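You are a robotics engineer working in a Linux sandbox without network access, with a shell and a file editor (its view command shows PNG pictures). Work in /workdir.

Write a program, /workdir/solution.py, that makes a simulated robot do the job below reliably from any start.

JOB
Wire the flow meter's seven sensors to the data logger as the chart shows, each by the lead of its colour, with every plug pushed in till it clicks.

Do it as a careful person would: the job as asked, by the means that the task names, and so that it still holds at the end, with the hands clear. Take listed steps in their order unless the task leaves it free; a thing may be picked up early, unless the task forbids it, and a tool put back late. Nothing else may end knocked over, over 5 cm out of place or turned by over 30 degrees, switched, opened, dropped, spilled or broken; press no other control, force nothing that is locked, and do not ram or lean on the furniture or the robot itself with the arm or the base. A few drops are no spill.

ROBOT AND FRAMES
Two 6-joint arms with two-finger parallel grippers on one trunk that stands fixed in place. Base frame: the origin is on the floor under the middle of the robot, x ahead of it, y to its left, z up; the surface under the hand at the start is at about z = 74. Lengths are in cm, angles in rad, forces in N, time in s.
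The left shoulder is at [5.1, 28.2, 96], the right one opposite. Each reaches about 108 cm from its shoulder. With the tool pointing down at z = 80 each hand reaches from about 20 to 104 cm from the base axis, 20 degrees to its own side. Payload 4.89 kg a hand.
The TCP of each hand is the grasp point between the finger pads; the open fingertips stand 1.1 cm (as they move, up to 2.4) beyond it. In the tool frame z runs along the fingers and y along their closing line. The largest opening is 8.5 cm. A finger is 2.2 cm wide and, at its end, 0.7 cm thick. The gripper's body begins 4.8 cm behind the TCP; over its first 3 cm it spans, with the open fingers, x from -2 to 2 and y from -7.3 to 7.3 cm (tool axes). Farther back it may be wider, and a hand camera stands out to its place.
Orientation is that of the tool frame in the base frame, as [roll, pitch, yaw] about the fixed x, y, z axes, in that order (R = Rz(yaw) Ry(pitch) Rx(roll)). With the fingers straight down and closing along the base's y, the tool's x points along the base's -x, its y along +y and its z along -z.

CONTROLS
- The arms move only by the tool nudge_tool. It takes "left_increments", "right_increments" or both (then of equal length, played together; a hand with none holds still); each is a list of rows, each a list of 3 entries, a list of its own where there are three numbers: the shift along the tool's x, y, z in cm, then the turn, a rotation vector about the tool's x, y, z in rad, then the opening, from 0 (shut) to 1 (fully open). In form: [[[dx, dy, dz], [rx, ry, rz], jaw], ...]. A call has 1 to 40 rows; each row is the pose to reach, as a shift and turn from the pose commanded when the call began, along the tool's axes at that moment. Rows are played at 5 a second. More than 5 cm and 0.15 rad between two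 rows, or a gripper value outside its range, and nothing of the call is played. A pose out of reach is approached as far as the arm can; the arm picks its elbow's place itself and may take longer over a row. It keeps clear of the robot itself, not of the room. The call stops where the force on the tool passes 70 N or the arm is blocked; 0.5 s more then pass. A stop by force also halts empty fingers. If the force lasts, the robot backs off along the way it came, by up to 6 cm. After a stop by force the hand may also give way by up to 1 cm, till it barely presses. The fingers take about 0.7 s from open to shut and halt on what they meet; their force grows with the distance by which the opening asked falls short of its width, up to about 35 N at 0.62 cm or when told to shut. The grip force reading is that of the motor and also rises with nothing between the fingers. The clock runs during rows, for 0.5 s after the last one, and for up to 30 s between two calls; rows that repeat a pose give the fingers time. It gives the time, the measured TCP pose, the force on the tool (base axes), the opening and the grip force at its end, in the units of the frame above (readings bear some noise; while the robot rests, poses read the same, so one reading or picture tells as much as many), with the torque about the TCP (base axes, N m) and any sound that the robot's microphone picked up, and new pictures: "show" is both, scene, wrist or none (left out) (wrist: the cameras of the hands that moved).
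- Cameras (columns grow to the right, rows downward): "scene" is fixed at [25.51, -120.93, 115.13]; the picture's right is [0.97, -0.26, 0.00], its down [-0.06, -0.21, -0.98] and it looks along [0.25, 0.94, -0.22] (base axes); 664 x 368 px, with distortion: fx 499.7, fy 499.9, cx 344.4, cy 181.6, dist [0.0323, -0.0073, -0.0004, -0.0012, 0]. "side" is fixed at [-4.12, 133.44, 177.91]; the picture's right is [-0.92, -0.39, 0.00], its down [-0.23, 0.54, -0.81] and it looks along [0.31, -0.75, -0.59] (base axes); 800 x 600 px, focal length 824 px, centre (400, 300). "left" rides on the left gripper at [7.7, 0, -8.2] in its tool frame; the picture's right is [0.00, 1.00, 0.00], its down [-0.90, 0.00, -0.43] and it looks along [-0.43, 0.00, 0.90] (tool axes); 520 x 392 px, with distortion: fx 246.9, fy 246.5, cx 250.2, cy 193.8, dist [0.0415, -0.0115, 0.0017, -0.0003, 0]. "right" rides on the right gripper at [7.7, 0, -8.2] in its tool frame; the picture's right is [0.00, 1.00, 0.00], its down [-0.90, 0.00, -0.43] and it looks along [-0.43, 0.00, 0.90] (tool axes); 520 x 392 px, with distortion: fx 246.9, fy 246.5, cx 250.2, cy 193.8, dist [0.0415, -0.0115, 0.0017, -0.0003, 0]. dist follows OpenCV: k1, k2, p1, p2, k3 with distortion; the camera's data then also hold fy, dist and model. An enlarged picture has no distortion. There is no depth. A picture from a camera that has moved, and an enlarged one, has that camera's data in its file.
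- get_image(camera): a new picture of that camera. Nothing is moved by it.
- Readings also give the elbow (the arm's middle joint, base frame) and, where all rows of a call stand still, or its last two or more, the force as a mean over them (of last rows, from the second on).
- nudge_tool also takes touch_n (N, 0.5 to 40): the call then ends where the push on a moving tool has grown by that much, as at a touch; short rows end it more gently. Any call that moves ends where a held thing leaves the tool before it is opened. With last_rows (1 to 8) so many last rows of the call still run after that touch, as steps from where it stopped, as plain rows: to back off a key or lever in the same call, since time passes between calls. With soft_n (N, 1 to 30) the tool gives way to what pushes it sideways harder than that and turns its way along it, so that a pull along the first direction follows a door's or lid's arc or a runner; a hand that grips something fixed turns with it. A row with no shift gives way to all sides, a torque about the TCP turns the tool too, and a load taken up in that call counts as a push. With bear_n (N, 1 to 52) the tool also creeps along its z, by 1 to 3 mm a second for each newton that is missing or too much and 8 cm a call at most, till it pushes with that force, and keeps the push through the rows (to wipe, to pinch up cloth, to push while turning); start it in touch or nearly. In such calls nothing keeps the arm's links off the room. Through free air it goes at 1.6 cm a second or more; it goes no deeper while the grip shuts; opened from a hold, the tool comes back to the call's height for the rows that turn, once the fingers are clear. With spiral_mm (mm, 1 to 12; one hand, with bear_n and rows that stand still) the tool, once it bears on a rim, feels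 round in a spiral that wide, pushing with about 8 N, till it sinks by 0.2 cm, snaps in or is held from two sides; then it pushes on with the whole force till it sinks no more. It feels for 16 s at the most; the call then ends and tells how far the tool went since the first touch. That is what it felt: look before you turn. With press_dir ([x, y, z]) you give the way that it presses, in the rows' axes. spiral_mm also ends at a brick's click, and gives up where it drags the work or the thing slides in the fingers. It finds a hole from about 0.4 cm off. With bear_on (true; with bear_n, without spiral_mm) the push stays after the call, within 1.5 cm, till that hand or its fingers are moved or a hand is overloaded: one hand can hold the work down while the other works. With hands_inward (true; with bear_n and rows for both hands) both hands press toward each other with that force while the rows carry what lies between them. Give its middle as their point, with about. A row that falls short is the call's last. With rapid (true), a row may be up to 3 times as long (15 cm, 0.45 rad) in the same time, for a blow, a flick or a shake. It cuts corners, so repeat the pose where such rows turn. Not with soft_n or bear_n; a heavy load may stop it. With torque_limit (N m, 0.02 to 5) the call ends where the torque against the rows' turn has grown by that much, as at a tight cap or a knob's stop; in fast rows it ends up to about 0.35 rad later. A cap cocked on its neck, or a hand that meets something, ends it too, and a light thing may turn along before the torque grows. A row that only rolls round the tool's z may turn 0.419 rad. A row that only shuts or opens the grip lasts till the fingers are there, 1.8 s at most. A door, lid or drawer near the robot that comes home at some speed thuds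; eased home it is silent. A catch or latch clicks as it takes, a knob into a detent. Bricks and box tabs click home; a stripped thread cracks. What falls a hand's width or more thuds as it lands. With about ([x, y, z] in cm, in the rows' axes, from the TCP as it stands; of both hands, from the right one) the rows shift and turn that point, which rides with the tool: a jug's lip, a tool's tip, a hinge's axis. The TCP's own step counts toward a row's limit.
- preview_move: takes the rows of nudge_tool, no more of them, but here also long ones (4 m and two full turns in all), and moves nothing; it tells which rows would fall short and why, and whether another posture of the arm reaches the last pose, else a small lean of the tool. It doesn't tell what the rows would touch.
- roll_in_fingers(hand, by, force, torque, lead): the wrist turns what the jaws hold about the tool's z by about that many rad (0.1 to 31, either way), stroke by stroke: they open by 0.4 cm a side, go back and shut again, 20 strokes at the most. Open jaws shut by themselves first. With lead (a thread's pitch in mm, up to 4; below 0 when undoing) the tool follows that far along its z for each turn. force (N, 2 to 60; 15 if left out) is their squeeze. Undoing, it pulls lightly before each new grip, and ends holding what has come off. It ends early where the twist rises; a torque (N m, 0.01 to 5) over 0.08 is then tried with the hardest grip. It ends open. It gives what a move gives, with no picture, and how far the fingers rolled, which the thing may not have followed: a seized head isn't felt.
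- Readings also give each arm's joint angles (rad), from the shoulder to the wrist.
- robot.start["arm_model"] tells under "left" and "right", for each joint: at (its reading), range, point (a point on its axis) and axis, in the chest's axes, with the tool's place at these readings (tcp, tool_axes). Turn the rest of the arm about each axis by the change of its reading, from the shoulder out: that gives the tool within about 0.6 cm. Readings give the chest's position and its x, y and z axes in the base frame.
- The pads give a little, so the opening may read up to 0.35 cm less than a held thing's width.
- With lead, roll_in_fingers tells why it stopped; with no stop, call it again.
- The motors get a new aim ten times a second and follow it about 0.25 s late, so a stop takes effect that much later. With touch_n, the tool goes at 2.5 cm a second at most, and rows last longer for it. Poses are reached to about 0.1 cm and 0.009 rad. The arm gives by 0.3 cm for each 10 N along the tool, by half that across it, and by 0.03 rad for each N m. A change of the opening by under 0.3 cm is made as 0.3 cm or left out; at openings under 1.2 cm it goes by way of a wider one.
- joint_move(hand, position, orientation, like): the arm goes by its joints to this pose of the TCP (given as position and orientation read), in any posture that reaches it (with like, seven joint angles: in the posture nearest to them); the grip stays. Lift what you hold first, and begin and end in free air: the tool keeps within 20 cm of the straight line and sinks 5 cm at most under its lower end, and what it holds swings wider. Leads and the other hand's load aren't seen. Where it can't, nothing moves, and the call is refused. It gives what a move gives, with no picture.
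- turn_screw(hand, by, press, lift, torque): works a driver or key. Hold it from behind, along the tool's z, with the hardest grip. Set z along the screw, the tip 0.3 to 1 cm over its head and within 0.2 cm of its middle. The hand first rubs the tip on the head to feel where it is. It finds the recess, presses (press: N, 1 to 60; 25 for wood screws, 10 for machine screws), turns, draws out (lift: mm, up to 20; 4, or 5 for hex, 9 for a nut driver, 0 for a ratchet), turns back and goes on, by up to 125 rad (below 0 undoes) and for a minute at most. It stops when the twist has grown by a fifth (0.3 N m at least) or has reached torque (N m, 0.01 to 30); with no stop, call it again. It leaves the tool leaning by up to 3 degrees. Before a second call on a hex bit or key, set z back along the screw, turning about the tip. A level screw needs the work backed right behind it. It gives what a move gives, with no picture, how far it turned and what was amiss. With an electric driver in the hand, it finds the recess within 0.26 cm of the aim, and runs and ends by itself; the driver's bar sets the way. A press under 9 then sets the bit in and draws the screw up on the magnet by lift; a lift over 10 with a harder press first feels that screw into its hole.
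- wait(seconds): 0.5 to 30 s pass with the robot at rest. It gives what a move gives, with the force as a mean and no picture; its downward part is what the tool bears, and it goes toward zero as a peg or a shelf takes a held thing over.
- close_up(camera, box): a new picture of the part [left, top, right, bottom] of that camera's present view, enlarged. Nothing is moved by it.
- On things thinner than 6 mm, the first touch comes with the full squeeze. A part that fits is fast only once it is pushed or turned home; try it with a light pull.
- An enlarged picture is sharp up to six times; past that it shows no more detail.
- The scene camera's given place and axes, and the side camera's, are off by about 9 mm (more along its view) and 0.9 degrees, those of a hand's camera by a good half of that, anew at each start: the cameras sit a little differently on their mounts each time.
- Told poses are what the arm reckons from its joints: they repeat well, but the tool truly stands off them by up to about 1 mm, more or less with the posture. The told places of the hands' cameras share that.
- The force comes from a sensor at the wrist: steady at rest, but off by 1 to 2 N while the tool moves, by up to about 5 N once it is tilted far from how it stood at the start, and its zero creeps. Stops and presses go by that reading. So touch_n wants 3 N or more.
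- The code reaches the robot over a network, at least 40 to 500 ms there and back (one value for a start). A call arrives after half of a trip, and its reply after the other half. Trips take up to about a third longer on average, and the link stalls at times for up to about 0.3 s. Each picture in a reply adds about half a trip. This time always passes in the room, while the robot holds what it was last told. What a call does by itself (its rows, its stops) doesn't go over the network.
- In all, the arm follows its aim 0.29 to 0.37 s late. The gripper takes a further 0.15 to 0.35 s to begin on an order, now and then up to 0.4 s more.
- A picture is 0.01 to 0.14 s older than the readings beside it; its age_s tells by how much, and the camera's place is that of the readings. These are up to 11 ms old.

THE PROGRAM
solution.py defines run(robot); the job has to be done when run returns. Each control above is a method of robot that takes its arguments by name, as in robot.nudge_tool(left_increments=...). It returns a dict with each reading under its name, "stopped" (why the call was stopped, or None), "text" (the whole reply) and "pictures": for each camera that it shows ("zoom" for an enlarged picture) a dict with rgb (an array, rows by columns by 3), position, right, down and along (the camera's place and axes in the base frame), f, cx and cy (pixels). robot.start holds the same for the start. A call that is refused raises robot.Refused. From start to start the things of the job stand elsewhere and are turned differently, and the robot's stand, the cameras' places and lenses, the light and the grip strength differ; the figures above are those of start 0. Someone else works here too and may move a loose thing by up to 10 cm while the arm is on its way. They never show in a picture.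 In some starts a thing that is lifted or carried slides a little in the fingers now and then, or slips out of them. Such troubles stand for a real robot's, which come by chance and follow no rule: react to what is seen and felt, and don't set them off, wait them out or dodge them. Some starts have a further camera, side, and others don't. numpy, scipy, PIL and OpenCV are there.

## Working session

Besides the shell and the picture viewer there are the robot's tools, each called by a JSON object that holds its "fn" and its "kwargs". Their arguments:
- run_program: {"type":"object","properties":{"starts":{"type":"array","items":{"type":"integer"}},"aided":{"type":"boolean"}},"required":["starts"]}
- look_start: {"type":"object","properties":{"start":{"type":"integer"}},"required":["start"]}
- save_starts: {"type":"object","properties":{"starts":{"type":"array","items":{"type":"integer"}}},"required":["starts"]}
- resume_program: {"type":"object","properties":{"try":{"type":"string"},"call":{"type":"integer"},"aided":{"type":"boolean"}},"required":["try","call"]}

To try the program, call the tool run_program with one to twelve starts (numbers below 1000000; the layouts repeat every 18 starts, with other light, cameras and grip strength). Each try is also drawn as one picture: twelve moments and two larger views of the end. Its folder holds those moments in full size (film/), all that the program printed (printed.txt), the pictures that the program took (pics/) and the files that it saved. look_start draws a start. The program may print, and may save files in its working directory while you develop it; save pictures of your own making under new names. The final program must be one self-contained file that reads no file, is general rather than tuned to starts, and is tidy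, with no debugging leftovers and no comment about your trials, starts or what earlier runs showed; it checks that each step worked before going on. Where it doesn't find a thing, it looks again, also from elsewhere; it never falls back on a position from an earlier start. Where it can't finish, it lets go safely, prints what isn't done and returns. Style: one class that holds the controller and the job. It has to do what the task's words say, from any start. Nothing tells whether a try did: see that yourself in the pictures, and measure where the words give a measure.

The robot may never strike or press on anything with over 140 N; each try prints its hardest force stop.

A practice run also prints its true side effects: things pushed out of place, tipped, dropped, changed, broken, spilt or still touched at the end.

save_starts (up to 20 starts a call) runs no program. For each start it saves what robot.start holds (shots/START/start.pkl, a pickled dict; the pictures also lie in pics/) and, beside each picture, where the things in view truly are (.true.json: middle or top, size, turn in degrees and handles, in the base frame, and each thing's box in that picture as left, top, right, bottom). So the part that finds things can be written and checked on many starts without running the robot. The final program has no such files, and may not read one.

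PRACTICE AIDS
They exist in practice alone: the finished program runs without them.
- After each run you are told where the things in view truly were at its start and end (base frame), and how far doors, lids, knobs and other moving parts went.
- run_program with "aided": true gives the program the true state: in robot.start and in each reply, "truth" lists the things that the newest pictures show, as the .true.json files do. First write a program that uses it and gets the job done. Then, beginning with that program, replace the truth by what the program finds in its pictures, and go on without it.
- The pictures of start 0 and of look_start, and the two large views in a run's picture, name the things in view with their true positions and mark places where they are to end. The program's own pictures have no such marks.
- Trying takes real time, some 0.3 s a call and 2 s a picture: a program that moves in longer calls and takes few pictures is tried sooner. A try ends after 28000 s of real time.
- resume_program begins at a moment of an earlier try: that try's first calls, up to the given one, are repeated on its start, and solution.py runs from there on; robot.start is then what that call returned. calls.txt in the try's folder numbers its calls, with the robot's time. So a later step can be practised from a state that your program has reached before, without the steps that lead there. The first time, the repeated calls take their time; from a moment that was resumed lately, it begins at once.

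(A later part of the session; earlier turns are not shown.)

View /workdir/dev/m_scene0.png

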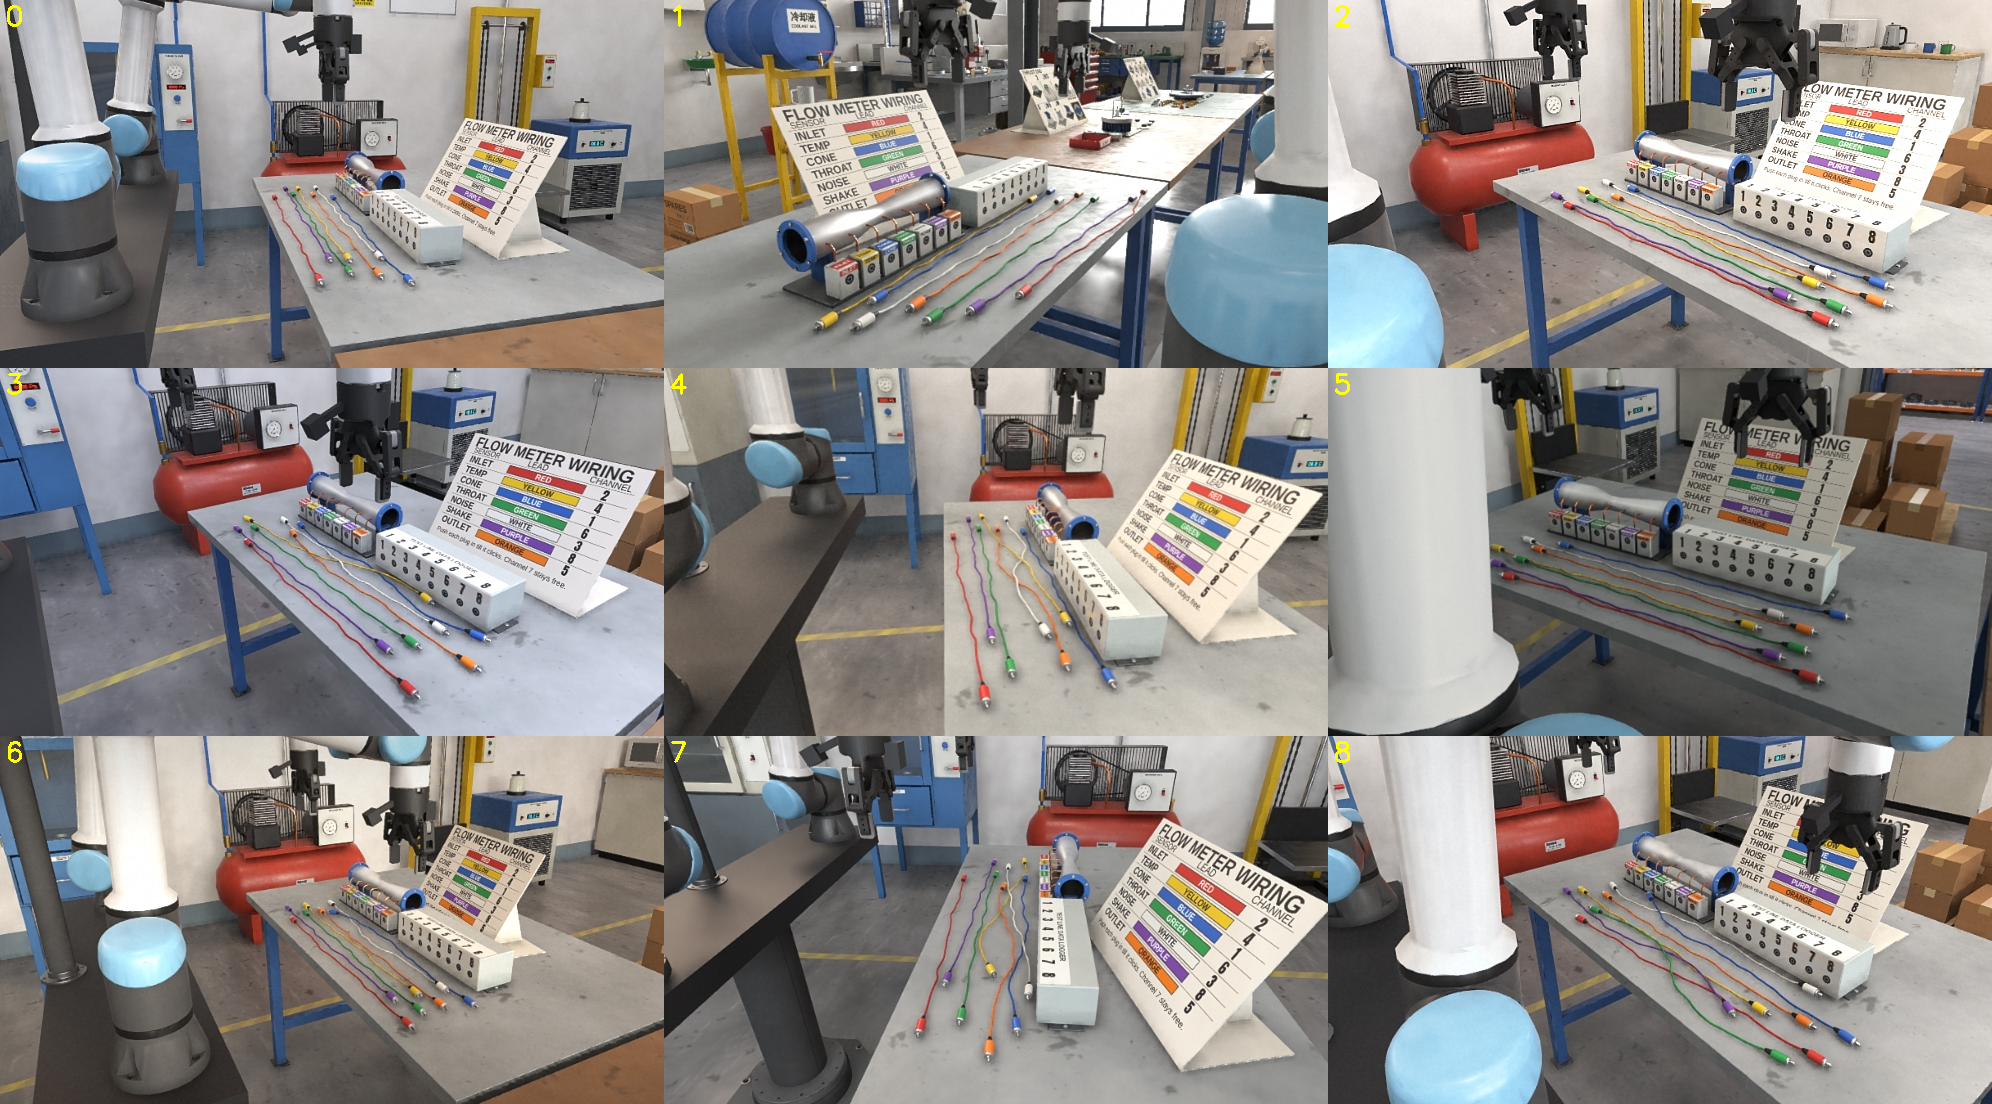

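View /workdir/dev/m_left0.png

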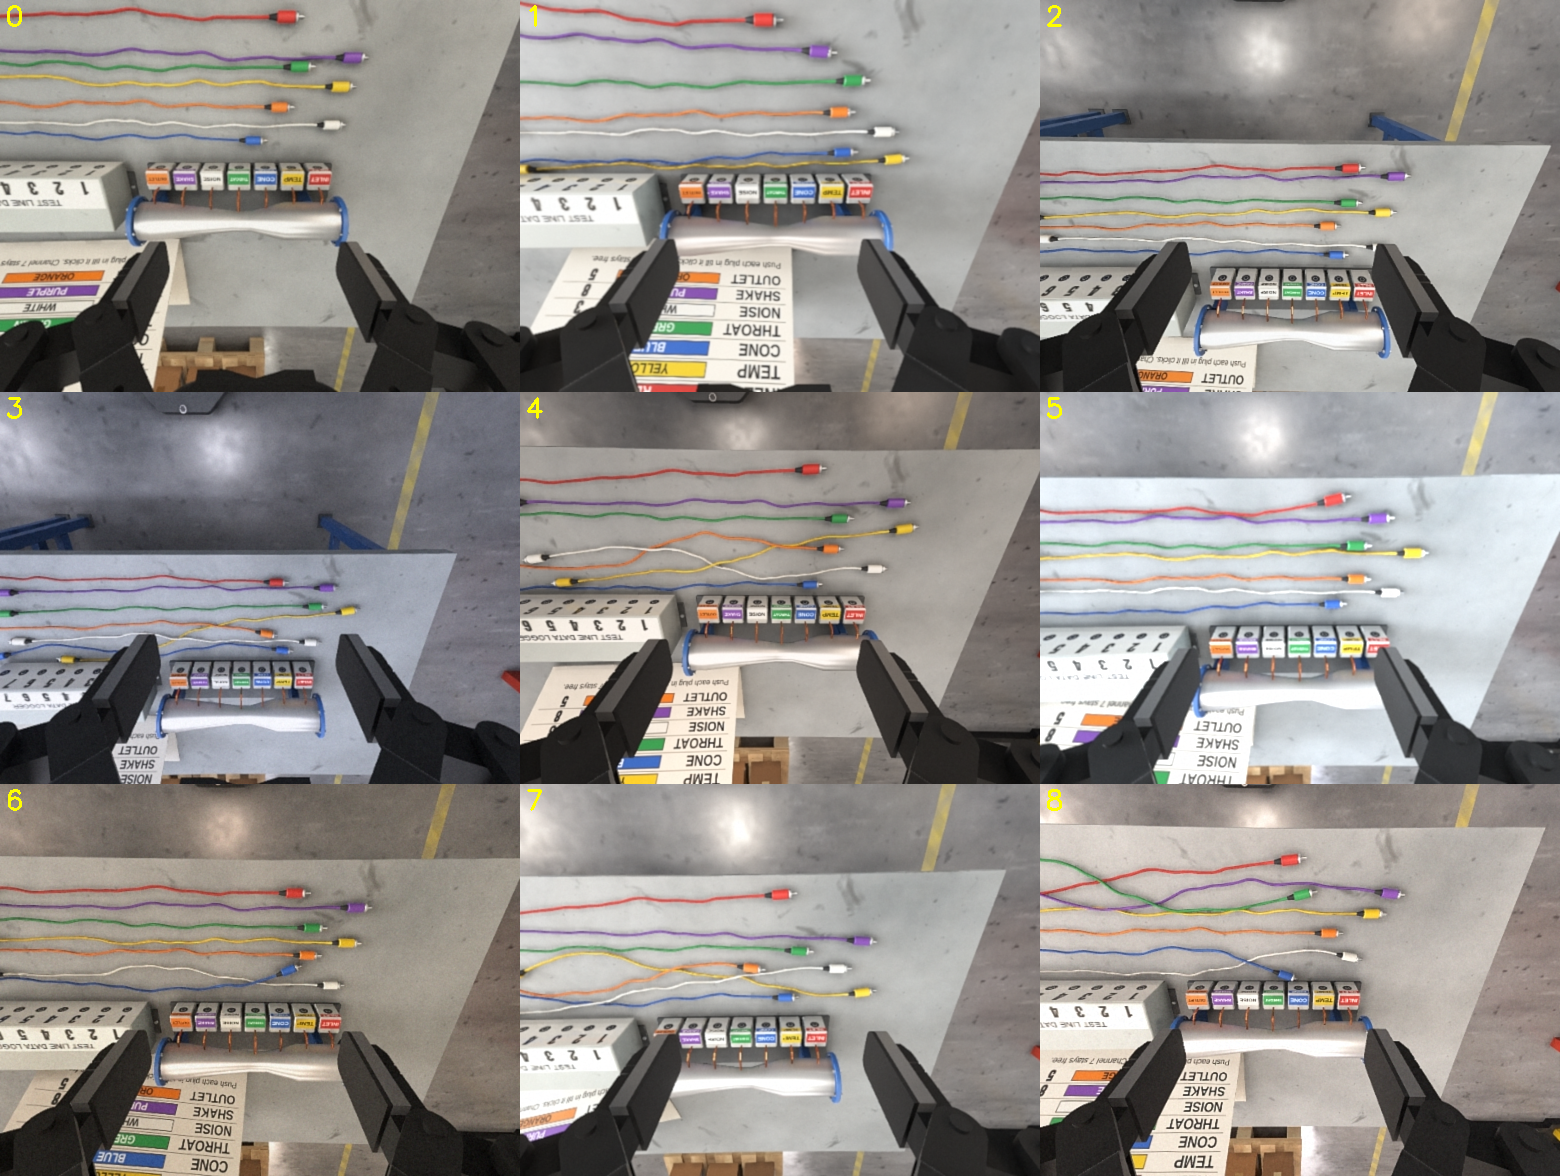

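View /workdir/dev/m_right0.png

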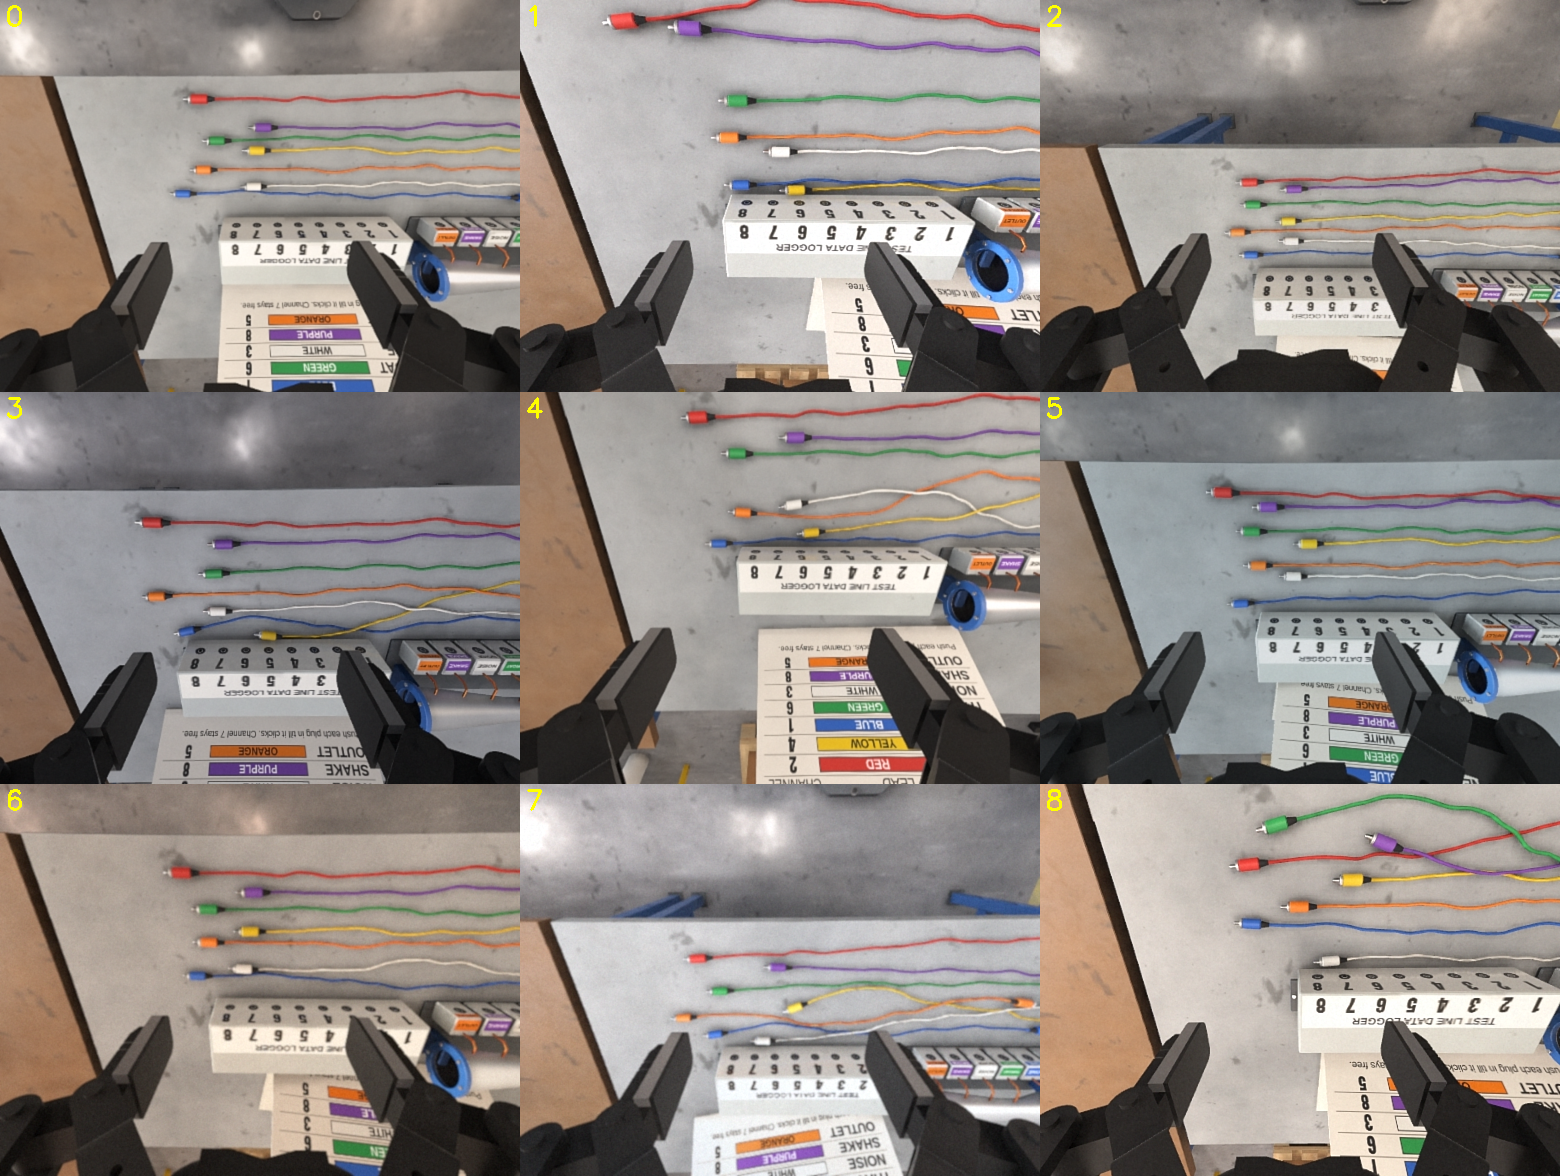

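View /workdir/dev/m_scene1.png

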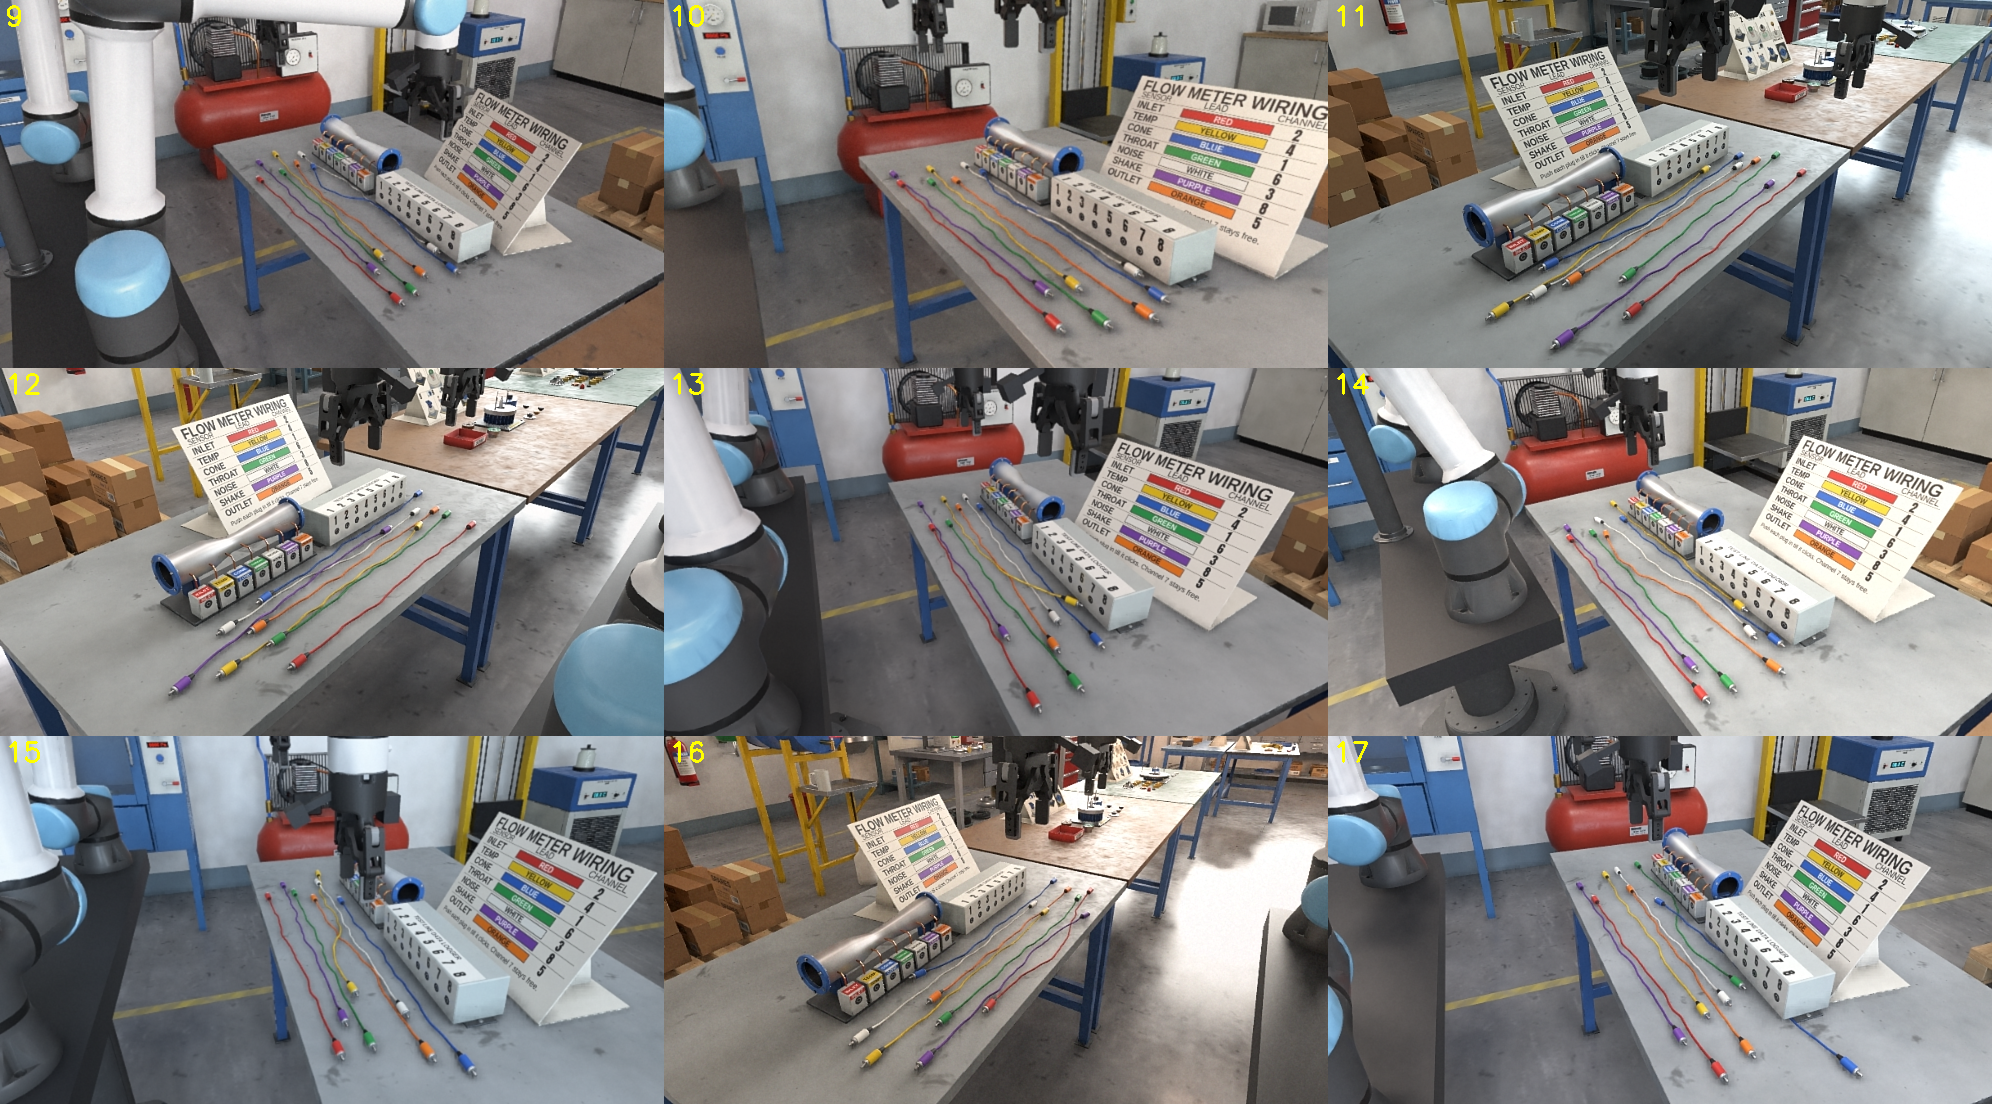

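View /workdir/dev/m_left1.png

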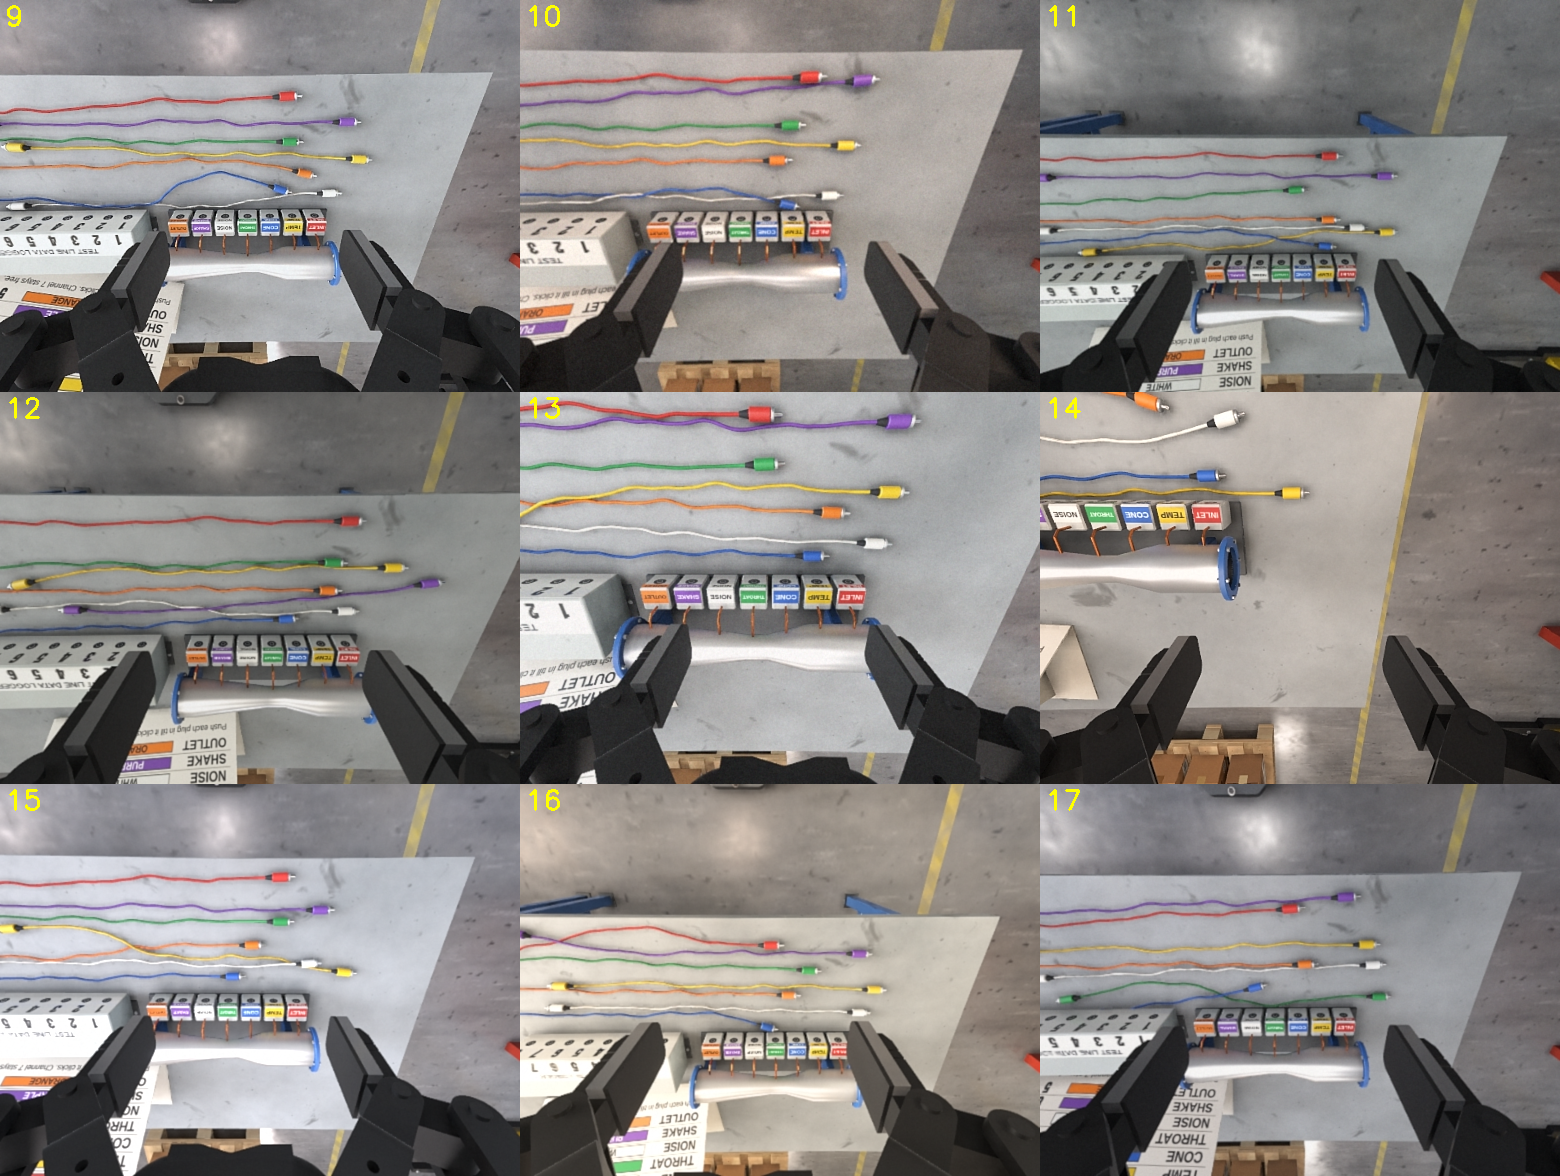

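View /workdir/dev/m_right1.png

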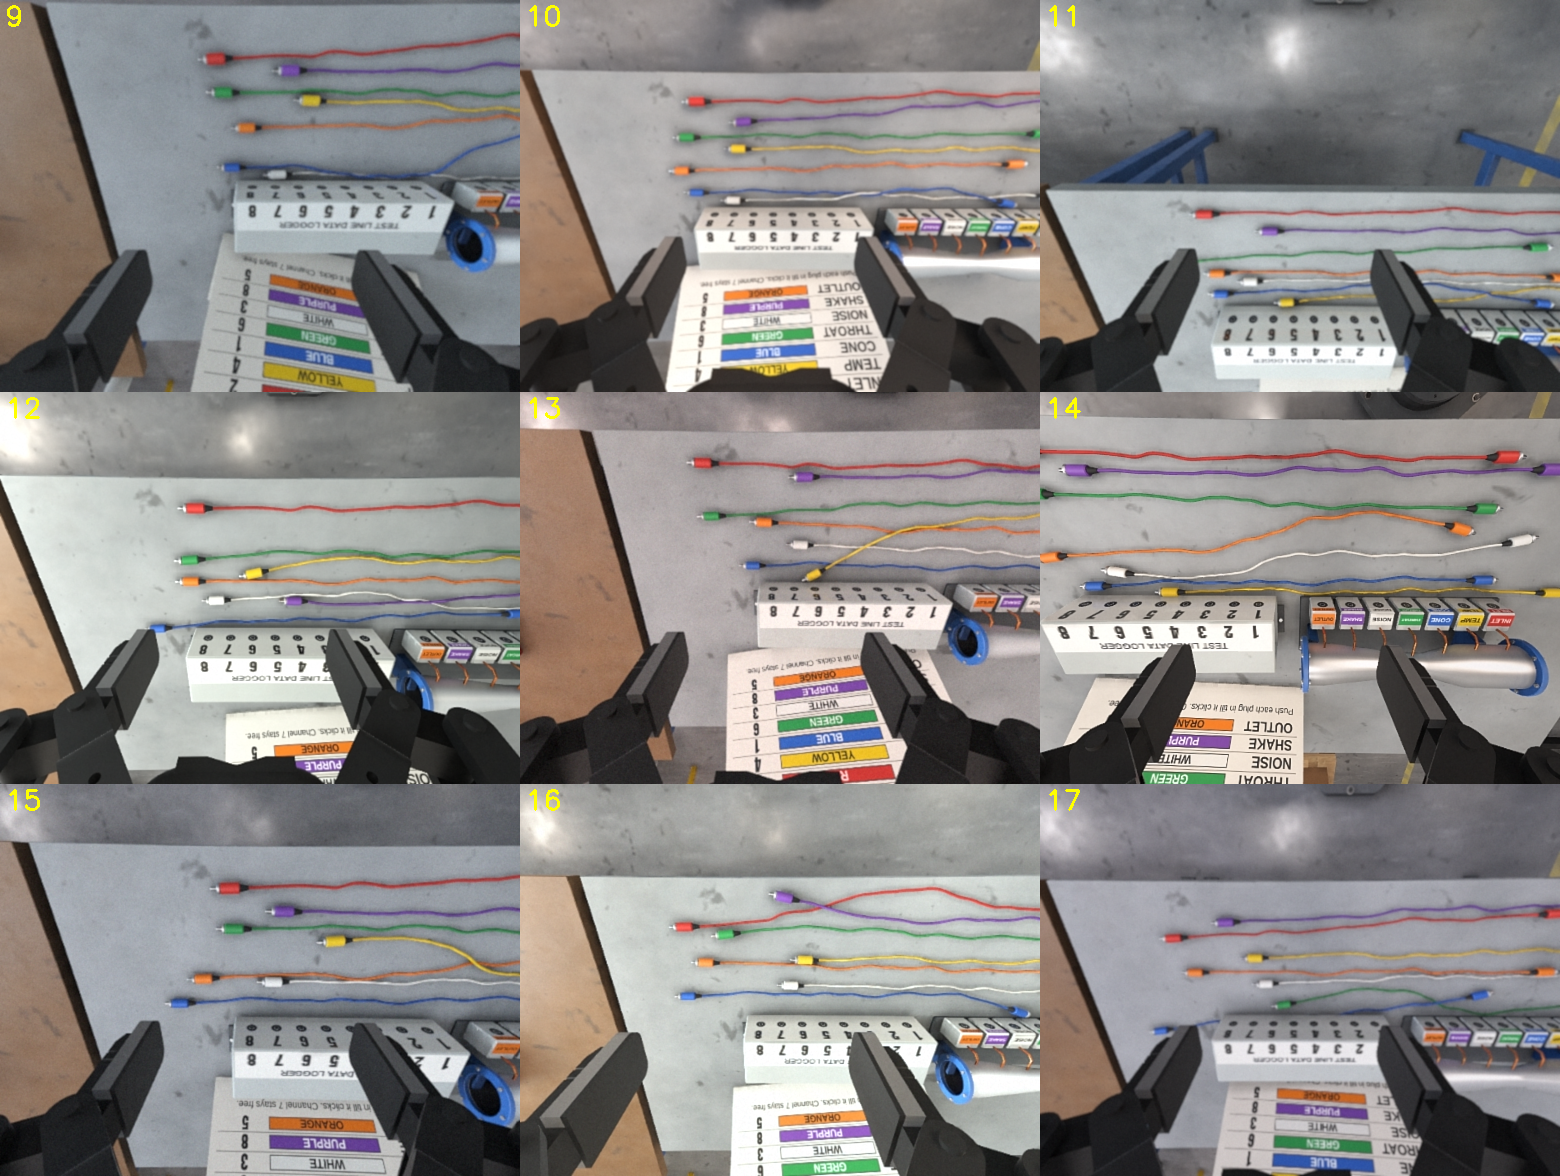

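```bash
cd /workdir; python3 - <<'E'
import json,glob
for s in range(18):
    th={}
    for f in glob.glob(f'shots/{s}/pics/*.true.json'):
        for t in json.load(open(f))['things']:
            th[(t['name'],tuple(t['centre']))]=t
    print(s,sorted(set(k[0] for k in th if 'plug' not in k[0] and 'lead' not in k[0])))
    print('  ',[(k[0][:3],k[1][:2],t['yaw']) for k,t in th.items() if 'plug' in k[0]])
E
```

```text
0 []
   [('red', (45.6, 30.3), 180.0), ('red', (45.3, -33.7), 0.0), ('yel', (54.8, 39.5), 179.0), ('yel', (53.9, -24.4), -1.0), ('blu', (63.5, 25.6), 179.0), ('blu', (62.1, -38.4), -1.0), ('gre', (52.0, 32.7), -180.0), ('gre', (52.1, -31.3), 0.0), ('whi', (60.8, 39.0), 180.0), ('whi', (60.8, -25.0), 0.0)]
1 []
   [('red', (40.2, 11.5), 180.0), ('red', (39.9, -52.1), 5.0), ('yel', (60.0, 33.2), -175.0), ('yel', (61.7, -30.7), 2.0), ('blu', (58.7, 24.5), -177.0), ('blu', (60.8, -39.4), 1.0), ('gre', (47.7, 24.7), -179.0), ('gre', (48.5, -39.3), 0.0), ('whi', (55.3, 30.6), -180.0), ('whi', (55.5, -33.4), 0.0)]
2 []
   [('red', (60.8, 22.6), -178.0), ('red', (62.9, -41.3), 2.0), ('yel', (69.3, 29.4), -179.0), ('yel', (71.0, -34.5), 1.0), ('blu', (79.0, 21.8), 180.0), ('blu', (78.9, -42.1), 0.0), ('gre', (67.4, 23.0), -180.0), ('gre', (67.4, -41.0), 0.0), ('whi', (77.1, 30.0), 178.0), ('whi', (75.6, -33.9), -2.0)]
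3 []
   [('red', (62.5, 30.3), 179.0), ('red', (61.3, -33.7), -1.0), ('yel', (69.1, 45.5), -168.0), ('yel', (81.6, -16.5), -7.0), ('blu', (79.5, 32.3), 172.0), ('blu', (80.5, -30.9), 13.0), ('gre', (68.1, 38.5), -179.0), ('gre', (69.4, -25.4), 1.0), ('whi', (77.3, 38.5), 178.0), ('whi', (76.4, -25.2), -1.0)]
4 []
   [('red', (44.7, 27.4), -177.0), ('red', (47.8, -36.5), 3.0), ('yel', (54.2, 44.5), -171.0), ('yel', (64.8, -18.4), 5.0), ('blu', (65.1, 28.8), -178.0), ('blu', (66.9, -35.1), 2.0), ('gre', (52.4, 33.0), 180.0), ('gre', (52.4, -31.0), 0.0), ('whi', (61.7, 40.8), 180.0), ('whi', (60.1, -21.8), 9.0)]
5 []
   [('red', (55.0, 23.2), -168.0), ('red', (56.1, -40.6), -1.0), ('yel', (63.4, 36.6), -179.0), ('yel', (64.1, -27.3), 0.0), ('blu', (72.9, 24.3), -178.0), ('blu', (75.6, -39.6), 2.0), ('gre', (62.1, 27.3), 180.0), ('gre', (62.0, -36.7), -1.0), ('whi', (70.6, 34.1), 179.0), ('whi', (70.1, -29.9), -1.0)]
6 []
   [('red', (51.9, 19.2), 180.0), ('red', (51.8, -44.7), 0.0), ('yel', (60.2, 29.0), -180.0), ('yel', (60.2, -35.0), 0.0), ('blu', (65.5, 19.3), -163.0), ('blu', (68.1, -43.9), -1.0), ('gre', (57.5, 22.7), 179.0), ('gre', (56.8, -41.2), -1.0), ('whi', (68.6, 27.5), -179.0), ('whi', (66.7, -36.0), -2.0)]
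7 []
   [('red', (54.8, 20.3), -177.0), ('red', (58.1, -43.5), 3.0), ('yel', (72.4, 35.6), -172.0), ('yel', (68.2, -26.6), 23.0), ('blu', (73.3, 21.4), 180.0), ('blu', (74.2, -42.1), 9.0), ('gre', (64.1, 23.6), 175.0), ('gre', (64.5, -40.4), 1.0), ('whi', (67.5, 30.4), 179.0), ('whi', (76.0, -32.8), -1.0)]
8 []
   [('red', (46.3, 16.0), -174.0), ('red', (52.6, -47.5), 5.0), ('yel', (54.6, 30.0), -180.0), ('yel', (54.6, -33.9), 0.0), ('blu', (66.3, 15.2), 154.0), ('blu', (60.3, -47.8), -4.0), ('gre', (51.5, 18.0), -167.0), ('gre', (48.3, -43.8), 12.0), ('whi', (62.5, 27.1), 168.0), ('whi', (66.2, -36.1), 3.0)]
9 []
   [('red', (50.2, 20.2), -177.0), ('red', (53.4, -43.7), 3.0), ('yel', (61.7, 34.6), 177.0), ('yel', (59.0, -29.3), -3.0), ('blu', (67.9, 19.8), 161.0), ('blu', (70.0, -41.8), 0.0), ('gre', (58.1, 21.2), 180.0), ('gre', (57.9, -42.8), 0.0), ('whi', (68.9, 30.0), -179.0), ('whi', (71.3, -33.7), 1.0)]
10 []
   [('red', (50.2, 39.1), -179.0), ('red', (51.5, -24.8), 1.0), ('yel', (60.4, 45.7), 180.0), ('yel', (59.8, -18.2), -1.0), ('blu', (71.3, 36.4), 159.0), ('blu', (69.0, -27.1), -1.0), ('gre', (57.1, 36.5), -180.0), ('gre', (57.7, -27.4), 0.0), ('whi', (69.5, 44.0), -179.0), ('whi', (70.8, -19.8), -1.0)]
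11 []
   [('red', (65.2, 32.3), -179.0), ('red', (65.9, -31.7), 1.0), ('yel', (81.9, 45.5), -177.0), ('yel', (86.3, -17.9), 4.0), ('blu', (85.5, 32.7), 173.0), ('blu', (84.0, -30.9), -1.0), ('gre', (72.0, 26.2), -176.0), ('gre', (76.3, -37.7), 4.0), ('whi', (80.8, 39.0), 180.0), ('whi', (80.8, -25.0), 0.0)]
12 []
   [('red', (50.8, 39.9), -180.0), ('red', (51.1, -24.1), 0.0), ('yel', (58.7, 48.4), -179.0), ('yel', (61.5, -15.4), 13.0), ('blu', (69.0, 31.0), -175.0), ('blu', (72.6, -32.8), 3.0), ('gre', (57.7, 38.2), 179.0), ('gre', (59.2, -25.7), 4.0), ('whi', (67.3, 41.8), -178.0), ('whi', (66.6, -21.8), 1.0)]
13 []
   [('red', (47.1, 14.3), 179.0), ('red', (46.4, -49.6), -1.0), ('yel', (55.8, 31.2), 178.0), ('yel', (65.9, -30.3), 26.0), ('blu', (64.6, 21.7), 179.0), ('blu', (63.9, -42.2), -1.0), ('gre', (52.3, 14.8), -178.0), ('gre', (54.7, -49.1), 2.0), ('whi', (62.7, 30.5), 177.0), ('whi', (59.8, -33.4), -3.0)]
14 []
   [('red', (31.4, -17.1), 180.0), ('red', (31.1, -81.1), -1.0), ('yel', (51.5, -2.2), -180.0), ('yel', (51.8, -66.2), 0.0), ('blu', (49.3, -14.1), -179.0), ('blu', (50.8, -78.0), 1.0), ('gre', (38.0, -17.6), 179.0), ('gre', (36.4, -81.5), -2.0), ('whi', (42.7, -10.8), -166.0), ('whi', (48.2, -73.8), -10.0)]
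15 []
   [('red', (49.9, 17.5), -178.0), ('red', (52.0, -46.4), 2.0), ('yel', (67.5, 31.1), 174.0), ('yel', (59.1, -31.5), 4.0), ('blu', (68.5, 9.0), -179.0), ('blu', (69.9, -55.0), 1.0), ('gre', (57.4, 18.0), 180.0), ('gre', (57.4, -46.0), 0.0), ('whi', (65.6, 23.9), -179.0), ('whi', (65.8, -40.0), 0.0)]
16 []
   [('red', (62.0, 12.2), -179.0), ('red', (64.7, -50.9), 2.0), ('yel', (71.8, 33.6), 179.0), ('yel', (70.6, -30.3), -1.0), ('blu', (81.2, 11.4), 162.0), ('blu', (78.1, -52.2), 0.0), ('gre', (67.4, 19.8), 177.0), ('gre', (66.0, -44.0), 7.0), ('whi', (77.4, 31.3), 178.0), ('whi', (75.8, -32.7), -2.0)]
17 []
   [('red', (52.3, 21.3), -177.0), ('red', (56.3, -42.6), 3.0), ('yel', (58.9, 35.3), -179.0), ('yel', (60.0, -28.6), 1.0), ('blu', (67.7, 14.2), -170.0), ('blu', (76.3, -49.2), 7.0), ('gre', (70.0, 39.1), 180.0), ('gre', (70.0, -23.5), 10.0), ('whi', (63.0, 37.0), -178.0), ('whi', (65.3, -26.9), 2.0)]
```

```bash
cd /workdir; cat > dev/base.py <<'E'
import numpy as np, cv2, pickle, time
from scipy.spatial.transform import Rotation as Rot
DOWN=np.diag([-1.,1.,-1.])
def rz(a): return Rot.from_rotvec([0,0,a]).as_matrix()
def ry(a): return Rot.from_rotvec([0,a,0]).as_matrix()
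def rx(a): return Rot.from_rotvec([a,0,0]).as_matrix()
def tool(yaw=0,lean=0,roll=0):
    # lean>0: fingers point forward (along the plug), body leans back
    return rz(yaw)@rx(roll)@ry(-lean)@DOWN
class Base:
    def __init__(s,robot):
        s.robot=robot; s.r=robot.start; s.jaw={h:min(1,s.r[h+'_gripper_width']/8.5) for h in('left','right')}; s.shots=[]
    def pose(s,h):
        return np.array(s.r[h+'_position']),Rot.from_euler('xyz',s.r[h+'_orientation']).as_matrix()
    def rows(s,h,p,R,jaw,step,turn,hold=0):
        p0,R0=s.pose(h)
        d=R0.T@(np.array(p,float)-p0); w=Rot.from_matrix(R0.T@R).as_rotvec()
        n=int(max(1,np.ceil(np.linalg.norm(d)/step),np.ceil(np.linalg.norm(w)/turn)))
        rows=[[(d*k/n).tolist(),(w*k/n).tolist(),jaw] for k in range(1,n+1)]
        return rows+[rows[-1]]*hold
    def go(s,h,p,R=None,jaw=None,step=3.0,turn=0.12,hold=0,**kw):
        if R is None: R=s.pose(h)[1]
        if jaw is not None: s.jaw[h]=jaw
        rows=s.rows(h,p,R,s.jaw[h],step,turn,hold)
        s.r=s.robot.nudge_tool(**{h+'_increments':rows[:40]},**kw)
        s.log(h)
        return s.r
    def log(s,h):
        r=s.r
        print(h,r['time_s'],r[h+'_position'],r[h+'_orientation'],'F',r[h+'_ft_force'],'T',r[h+'_wrist_torque'],'w',r[h+'_gripper_width'],r[h+'_grasp_force'],'stop',r['stopped'],[l for l in r['text'].split('\n') if not l.startswith(('left_','right_','time_s','chest'))])
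    def shot(s,cam,box=None,tag=''):
        r=s.robot.get_image(camera=cam) if box is None else s.robot.close_up(camera=cam,box=box)
        p=dict(list(r['pictures'].values())[0]); p['tag']=tag; p['cam']=cam; p['box']=box
        if cam in('left','right'): p['tcp']=s.pose(cam); p['width']=s.r[cam+'_gripper_width']
        s.shots.append(p); return r
    def save(s): pickle.dump(s.shots,open('shots.pkl','wb'))
E
cat > dev/e1.py <<'E'
def run(robot):
    b=Base(robot)
    t=time.time()
    b.go('left',[60,22,92],tool(0,0.5)); r=b.shot('left'); print(r.keys()); print(r['text'])
    r=b.shot('left',[130,60,390,256]); print(r['text'], {k:v for k,v in r['pictures']['zoom'].items() if k!='rgb'})
    b.go('left',[62,22,84],tool(0,0.9)); b.shot('left')
    b.shot('left',[190,100,320,198])
    b.go('left',[60,30,86],tool(np.pi/2,0.0),jaw=0.3); b.shot('left')
    b.go('left',[54.8,39.5,79],tool(np.pi/2,0.0),jaw=0.3); b.shot('left')
    b.go('left',[54.8,39.5,82],tool(0,0.0),jaw=1); b.shot('left'); b.shot('left',[185,120,315,218])
    b.go('left',[55,35,105],tool(0,0.0),jaw=1)
    b.go('right',[58,-14,95],tool(0,0.6)); b.shot('right')
    b.go('right',[60,-14,84],tool(0,0.9)); b.shot('right');b.shot('right',[190,100,320,198])
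    b.go('right',[62,-14,100],tool(0,1.3)); b.shot('right')
    b.shot('scene',[250,0,400,110])
    b.shot('scene',[300,140,480,280])
    b.save()
    print(time.time()-t)
E
cat dev/base.py dev/e1.py > solution.py
```

```text
(no output)
```

{"fn": "run_program", "kwargs": {"starts": [0]}}

```text
start 0: the program ran to its end; ended at 23 s after 23 calls; force stops 0; side effects: none; picture: runs/002_start0/film.png
truly, at the start (base frame, cm): red lead middle [45.5, -1.7, 74.2]; red plug middle [45.6, 30.3, 74.7], turned 180.0 degrees; red plug middle [45.3, -33.7, 74.7], turned 0.0 degrees; yellow lead middle [54.3, 7.6, 74.2]; yellow plug middle [54.8, 39.5, 74.7], turned 179.0 degrees; yellow plug middle [53.9, -24.4, 74.7], turned -1.0 degrees; blue lead middle [62.8, -6.4, 74.2]; blue plug middle [63.5, 25.6, 74.7], turned 179.0 degrees; blue plug middle [62.1, -38.4, 74.7], turned -1.0 degrees; green lead middle [52.0, 0.7, 74.2]; green plug middle [52.0, 32.7, 74.7], turned -180.0 degrees; green plug middle [52.1, -31.3, 74.7], turned 0.0 degrees; white lead middle [60.8, 7.0, 74.2]; white plug middle [60.8, 39.0, 74.7], turned 180.0 degrees; white plug middle [60.8, -25.0, 74.7], turned 0.0 degrees; purple lead middle [50.4, 8.6, 74.2]
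truly, at the end (base frame, cm): red lead middle [45.5, -1.7, 74.2]; red plug middle [45.6, 30.3, 74.7], turned 180.0 degrees; red plug middle [45.3, -33.7, 74.7], turned 0.0 degrees; yellow lead middle [54.3, 7.6, 74.2]; yellow plug middle [54.8, 39.5, 74.7], turned 179.0 degrees; yellow plug middle [53.9, -24.4, 74.7], turned -1.0 degrees; blue lead middle [62.8, -6.4, 74.2]; blue plug middle [63.5, 25.6, 74.7], turned 179.0 degrees; blue plug middle [62.1, -38.4, 74.7], turned -1.0 degrees; green lead middle [52.0, 0.7, 74.2]; green plug middle [52.0, 32.7, 74.7], turned -180.0 degrees; green plug middle [52.1, -31.3, 74.7], turned 0.0 degrees; white lead middle [60.8, 7.0, 74.2]; white plug middle [60.8, 39.0, 74.7], turned 180.0 degrees; white plug middle [60.8, -25.0, 74.7], turned 0.0 degrees; purple lead middle [50.4, 8.6, 74.2]
left 1.9 [60.03, 22.06, 91.98] [3.138, 0.501, -3.142] F [0.1, -0.2, 1.7] T [0.01, 0.17, 0.02] w 8.51 0.1 stop None ["left joints allow a turn about the tool's z of: [3.142, -2.793]"]
dict_keys(['stopped', 'text', 'taken', 'pictures'])
taken
2.01 times; it has an f, cx and cy of its own {'position': array([49.38, 22.04, 95.43]), 'right': array([-0.0014,  1.    ,  0.0035]), 'down': array([ 0.5866, -0.002 ,  0.8098]), 'along': array([ 0.8098,  0.0032, -0.5866]), 'f': 495.9, 'cx': 240.6, 'cy': 266.9, 'age_s': 0.013}
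left 3.9 [61.99, 21.9, 84.03] [-3.136, 0.897, -3.138] F [0.4, 0.1, 2.0] T [-0.01, 0.3, 0.03] w 8.51 0.2 stop None ["left joints allow a turn about the tool's z of: [3.142, -2.793]"]
left 8.0 [60.03, 30.01, 86.0] [-3.138, 0.002, -1.576] F [-0.1, -0.2, 0.0] T [0.04, -0.01, 0.0] w 2.52 0.1 stop None ["left joints allow a turn about the tool's z of: [4.538, -1.396]"]
left 9.9 [54.74, 39.51, 78.94] [3.138, -0.002, -1.569] F [0.2, -0.9, 0.4] T [0.14, 0.02, 0.0] w 2.52 0.0 stop None ["left joints allow a turn about the tool's z of: [4.363, -1.571]"]
left 13.6 [54.76, 39.48, 81.99] [3.138, 0.005, -3.14] F [0.0, -0.8, -0.8] T [0.12, 0.01, 0.0] w 8.48 0.1 stop None ["left joints allow a turn about the tool's z of: [2.793, -3.142]"]
left 16.3 [55.1, 35.03, 105.08] [-3.14, -0.002, -3.138] F [0.0, -0.1, -0.1] T [0.01, -0.02, 0.01] w 8.48 0.1 stop None ["left joints allow a turn about the tool's z of: [2.793, -3.142]"]
right 18.4 [57.96, -13.95, 95.02] [3.139, 0.599, 3.134] F [-0.5, -0.4, 0.2] T [0.13, 0.01, -0.02] w 8.51 0.1 stop None ["right joints allow a turn about the tool's z of: [2.618, -3.316]"]
right 20.1 [60.01, -14.11, 84.02] [-3.131, 0.903, -3.131] F [-0.4, -0.4, 0.5] T [0.2, 0.09, -0.04] w 8.51 0.0 stop None ["right joints allow a turn about the tool's z of: [2.793, -3.142]"]
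right 22.4 [62.07, -14.04, 99.96] [3.14, 1.295, -3.138] F [-0.9, -0.1, -1.2] T [0.22, -0.08, -0.13] w 8.51 0.0 stop None ["right joints allow a turn about the tool's z of: [2.793, -3.142]"]
21.239330768585205
```

```bash
cd /workdir; ls -R runs/002_start0 | head -60; cat runs/002_start0/calls.txt | cut -c1-200 | head; cat > dev/show.py <<'E'
import pickle,sys,numpy as np,cv2
S=pickle.load(open(sys.argv[1],'rb'))
idx=[int(a) for a in sys.argv[3:]] or range(len(S))
cols=int(sys.argv[2])
ims=[]
for i in idx:
    im=S[i]['rgb']; im=cv2.resize(im,(520,392)) if im.shape[:2]!=(392,520) else im.copy()
    cv2.putText(im,f"{i} {S[i].get('tag','')}",(5,20),0,0.6,(0,255,255),2); ims.append(im)
while len(ims)%cols: ims.append(ims[0]*0)
cv2.imwrite('dev/show.png',np.vstack([np.hstack(ims[i:i+cols]) for i in range(0,len(ims),cols)])[...,::-1])
E
python3 dev/show.py runs/002_start0/shots.pkl 4
```

```text
runs/002_start0:
calls.txt
film
film.png
pics
printed.txt
shots.pkl
solution.py

runs/002_start0/film:
00_0s.png
01_0s.png
02_8s.png
03_8s.png
04_8s.png
05_14s.png
06_14s.png
07_20s.png
08_20s.png
09_20s.png
10_23s.png
11_23s.png

runs/002_start0/pics:
000_left.json
000_left.png
000_right.json
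000_right.png
000_scene.json
000_scene.png
000_side.json
000_side.png
002_left.json
002_left.png
003_zoom.json
003_zoom.png
005_left.json
005_left.png
006_zoom.json
006_zoom.png
009_left.json
009_left.png
011_left.json
011_left.png
014_left.json
014_left.png
015_zoom.json
015_zoom.png
018_right.json
018_right.png
021_right.json
021_right.png
022_zoom.json
022_zoom.png
024_right.json
024_right.png
025_zoom.json
025_zoom.png
026_zoom.json
026_zoom.png
1 1.9 s nudge_tool
2 2.0 s get_image
3 2.2 s close_up
4 3.9 s nudge_tool
5 4.0 s get_image
6 4.2 s close_up
7 8.0 s nudge_tool
8 8.1 s get_image
9 9.9 s nudge_tool
10 10.0 s get_image
```

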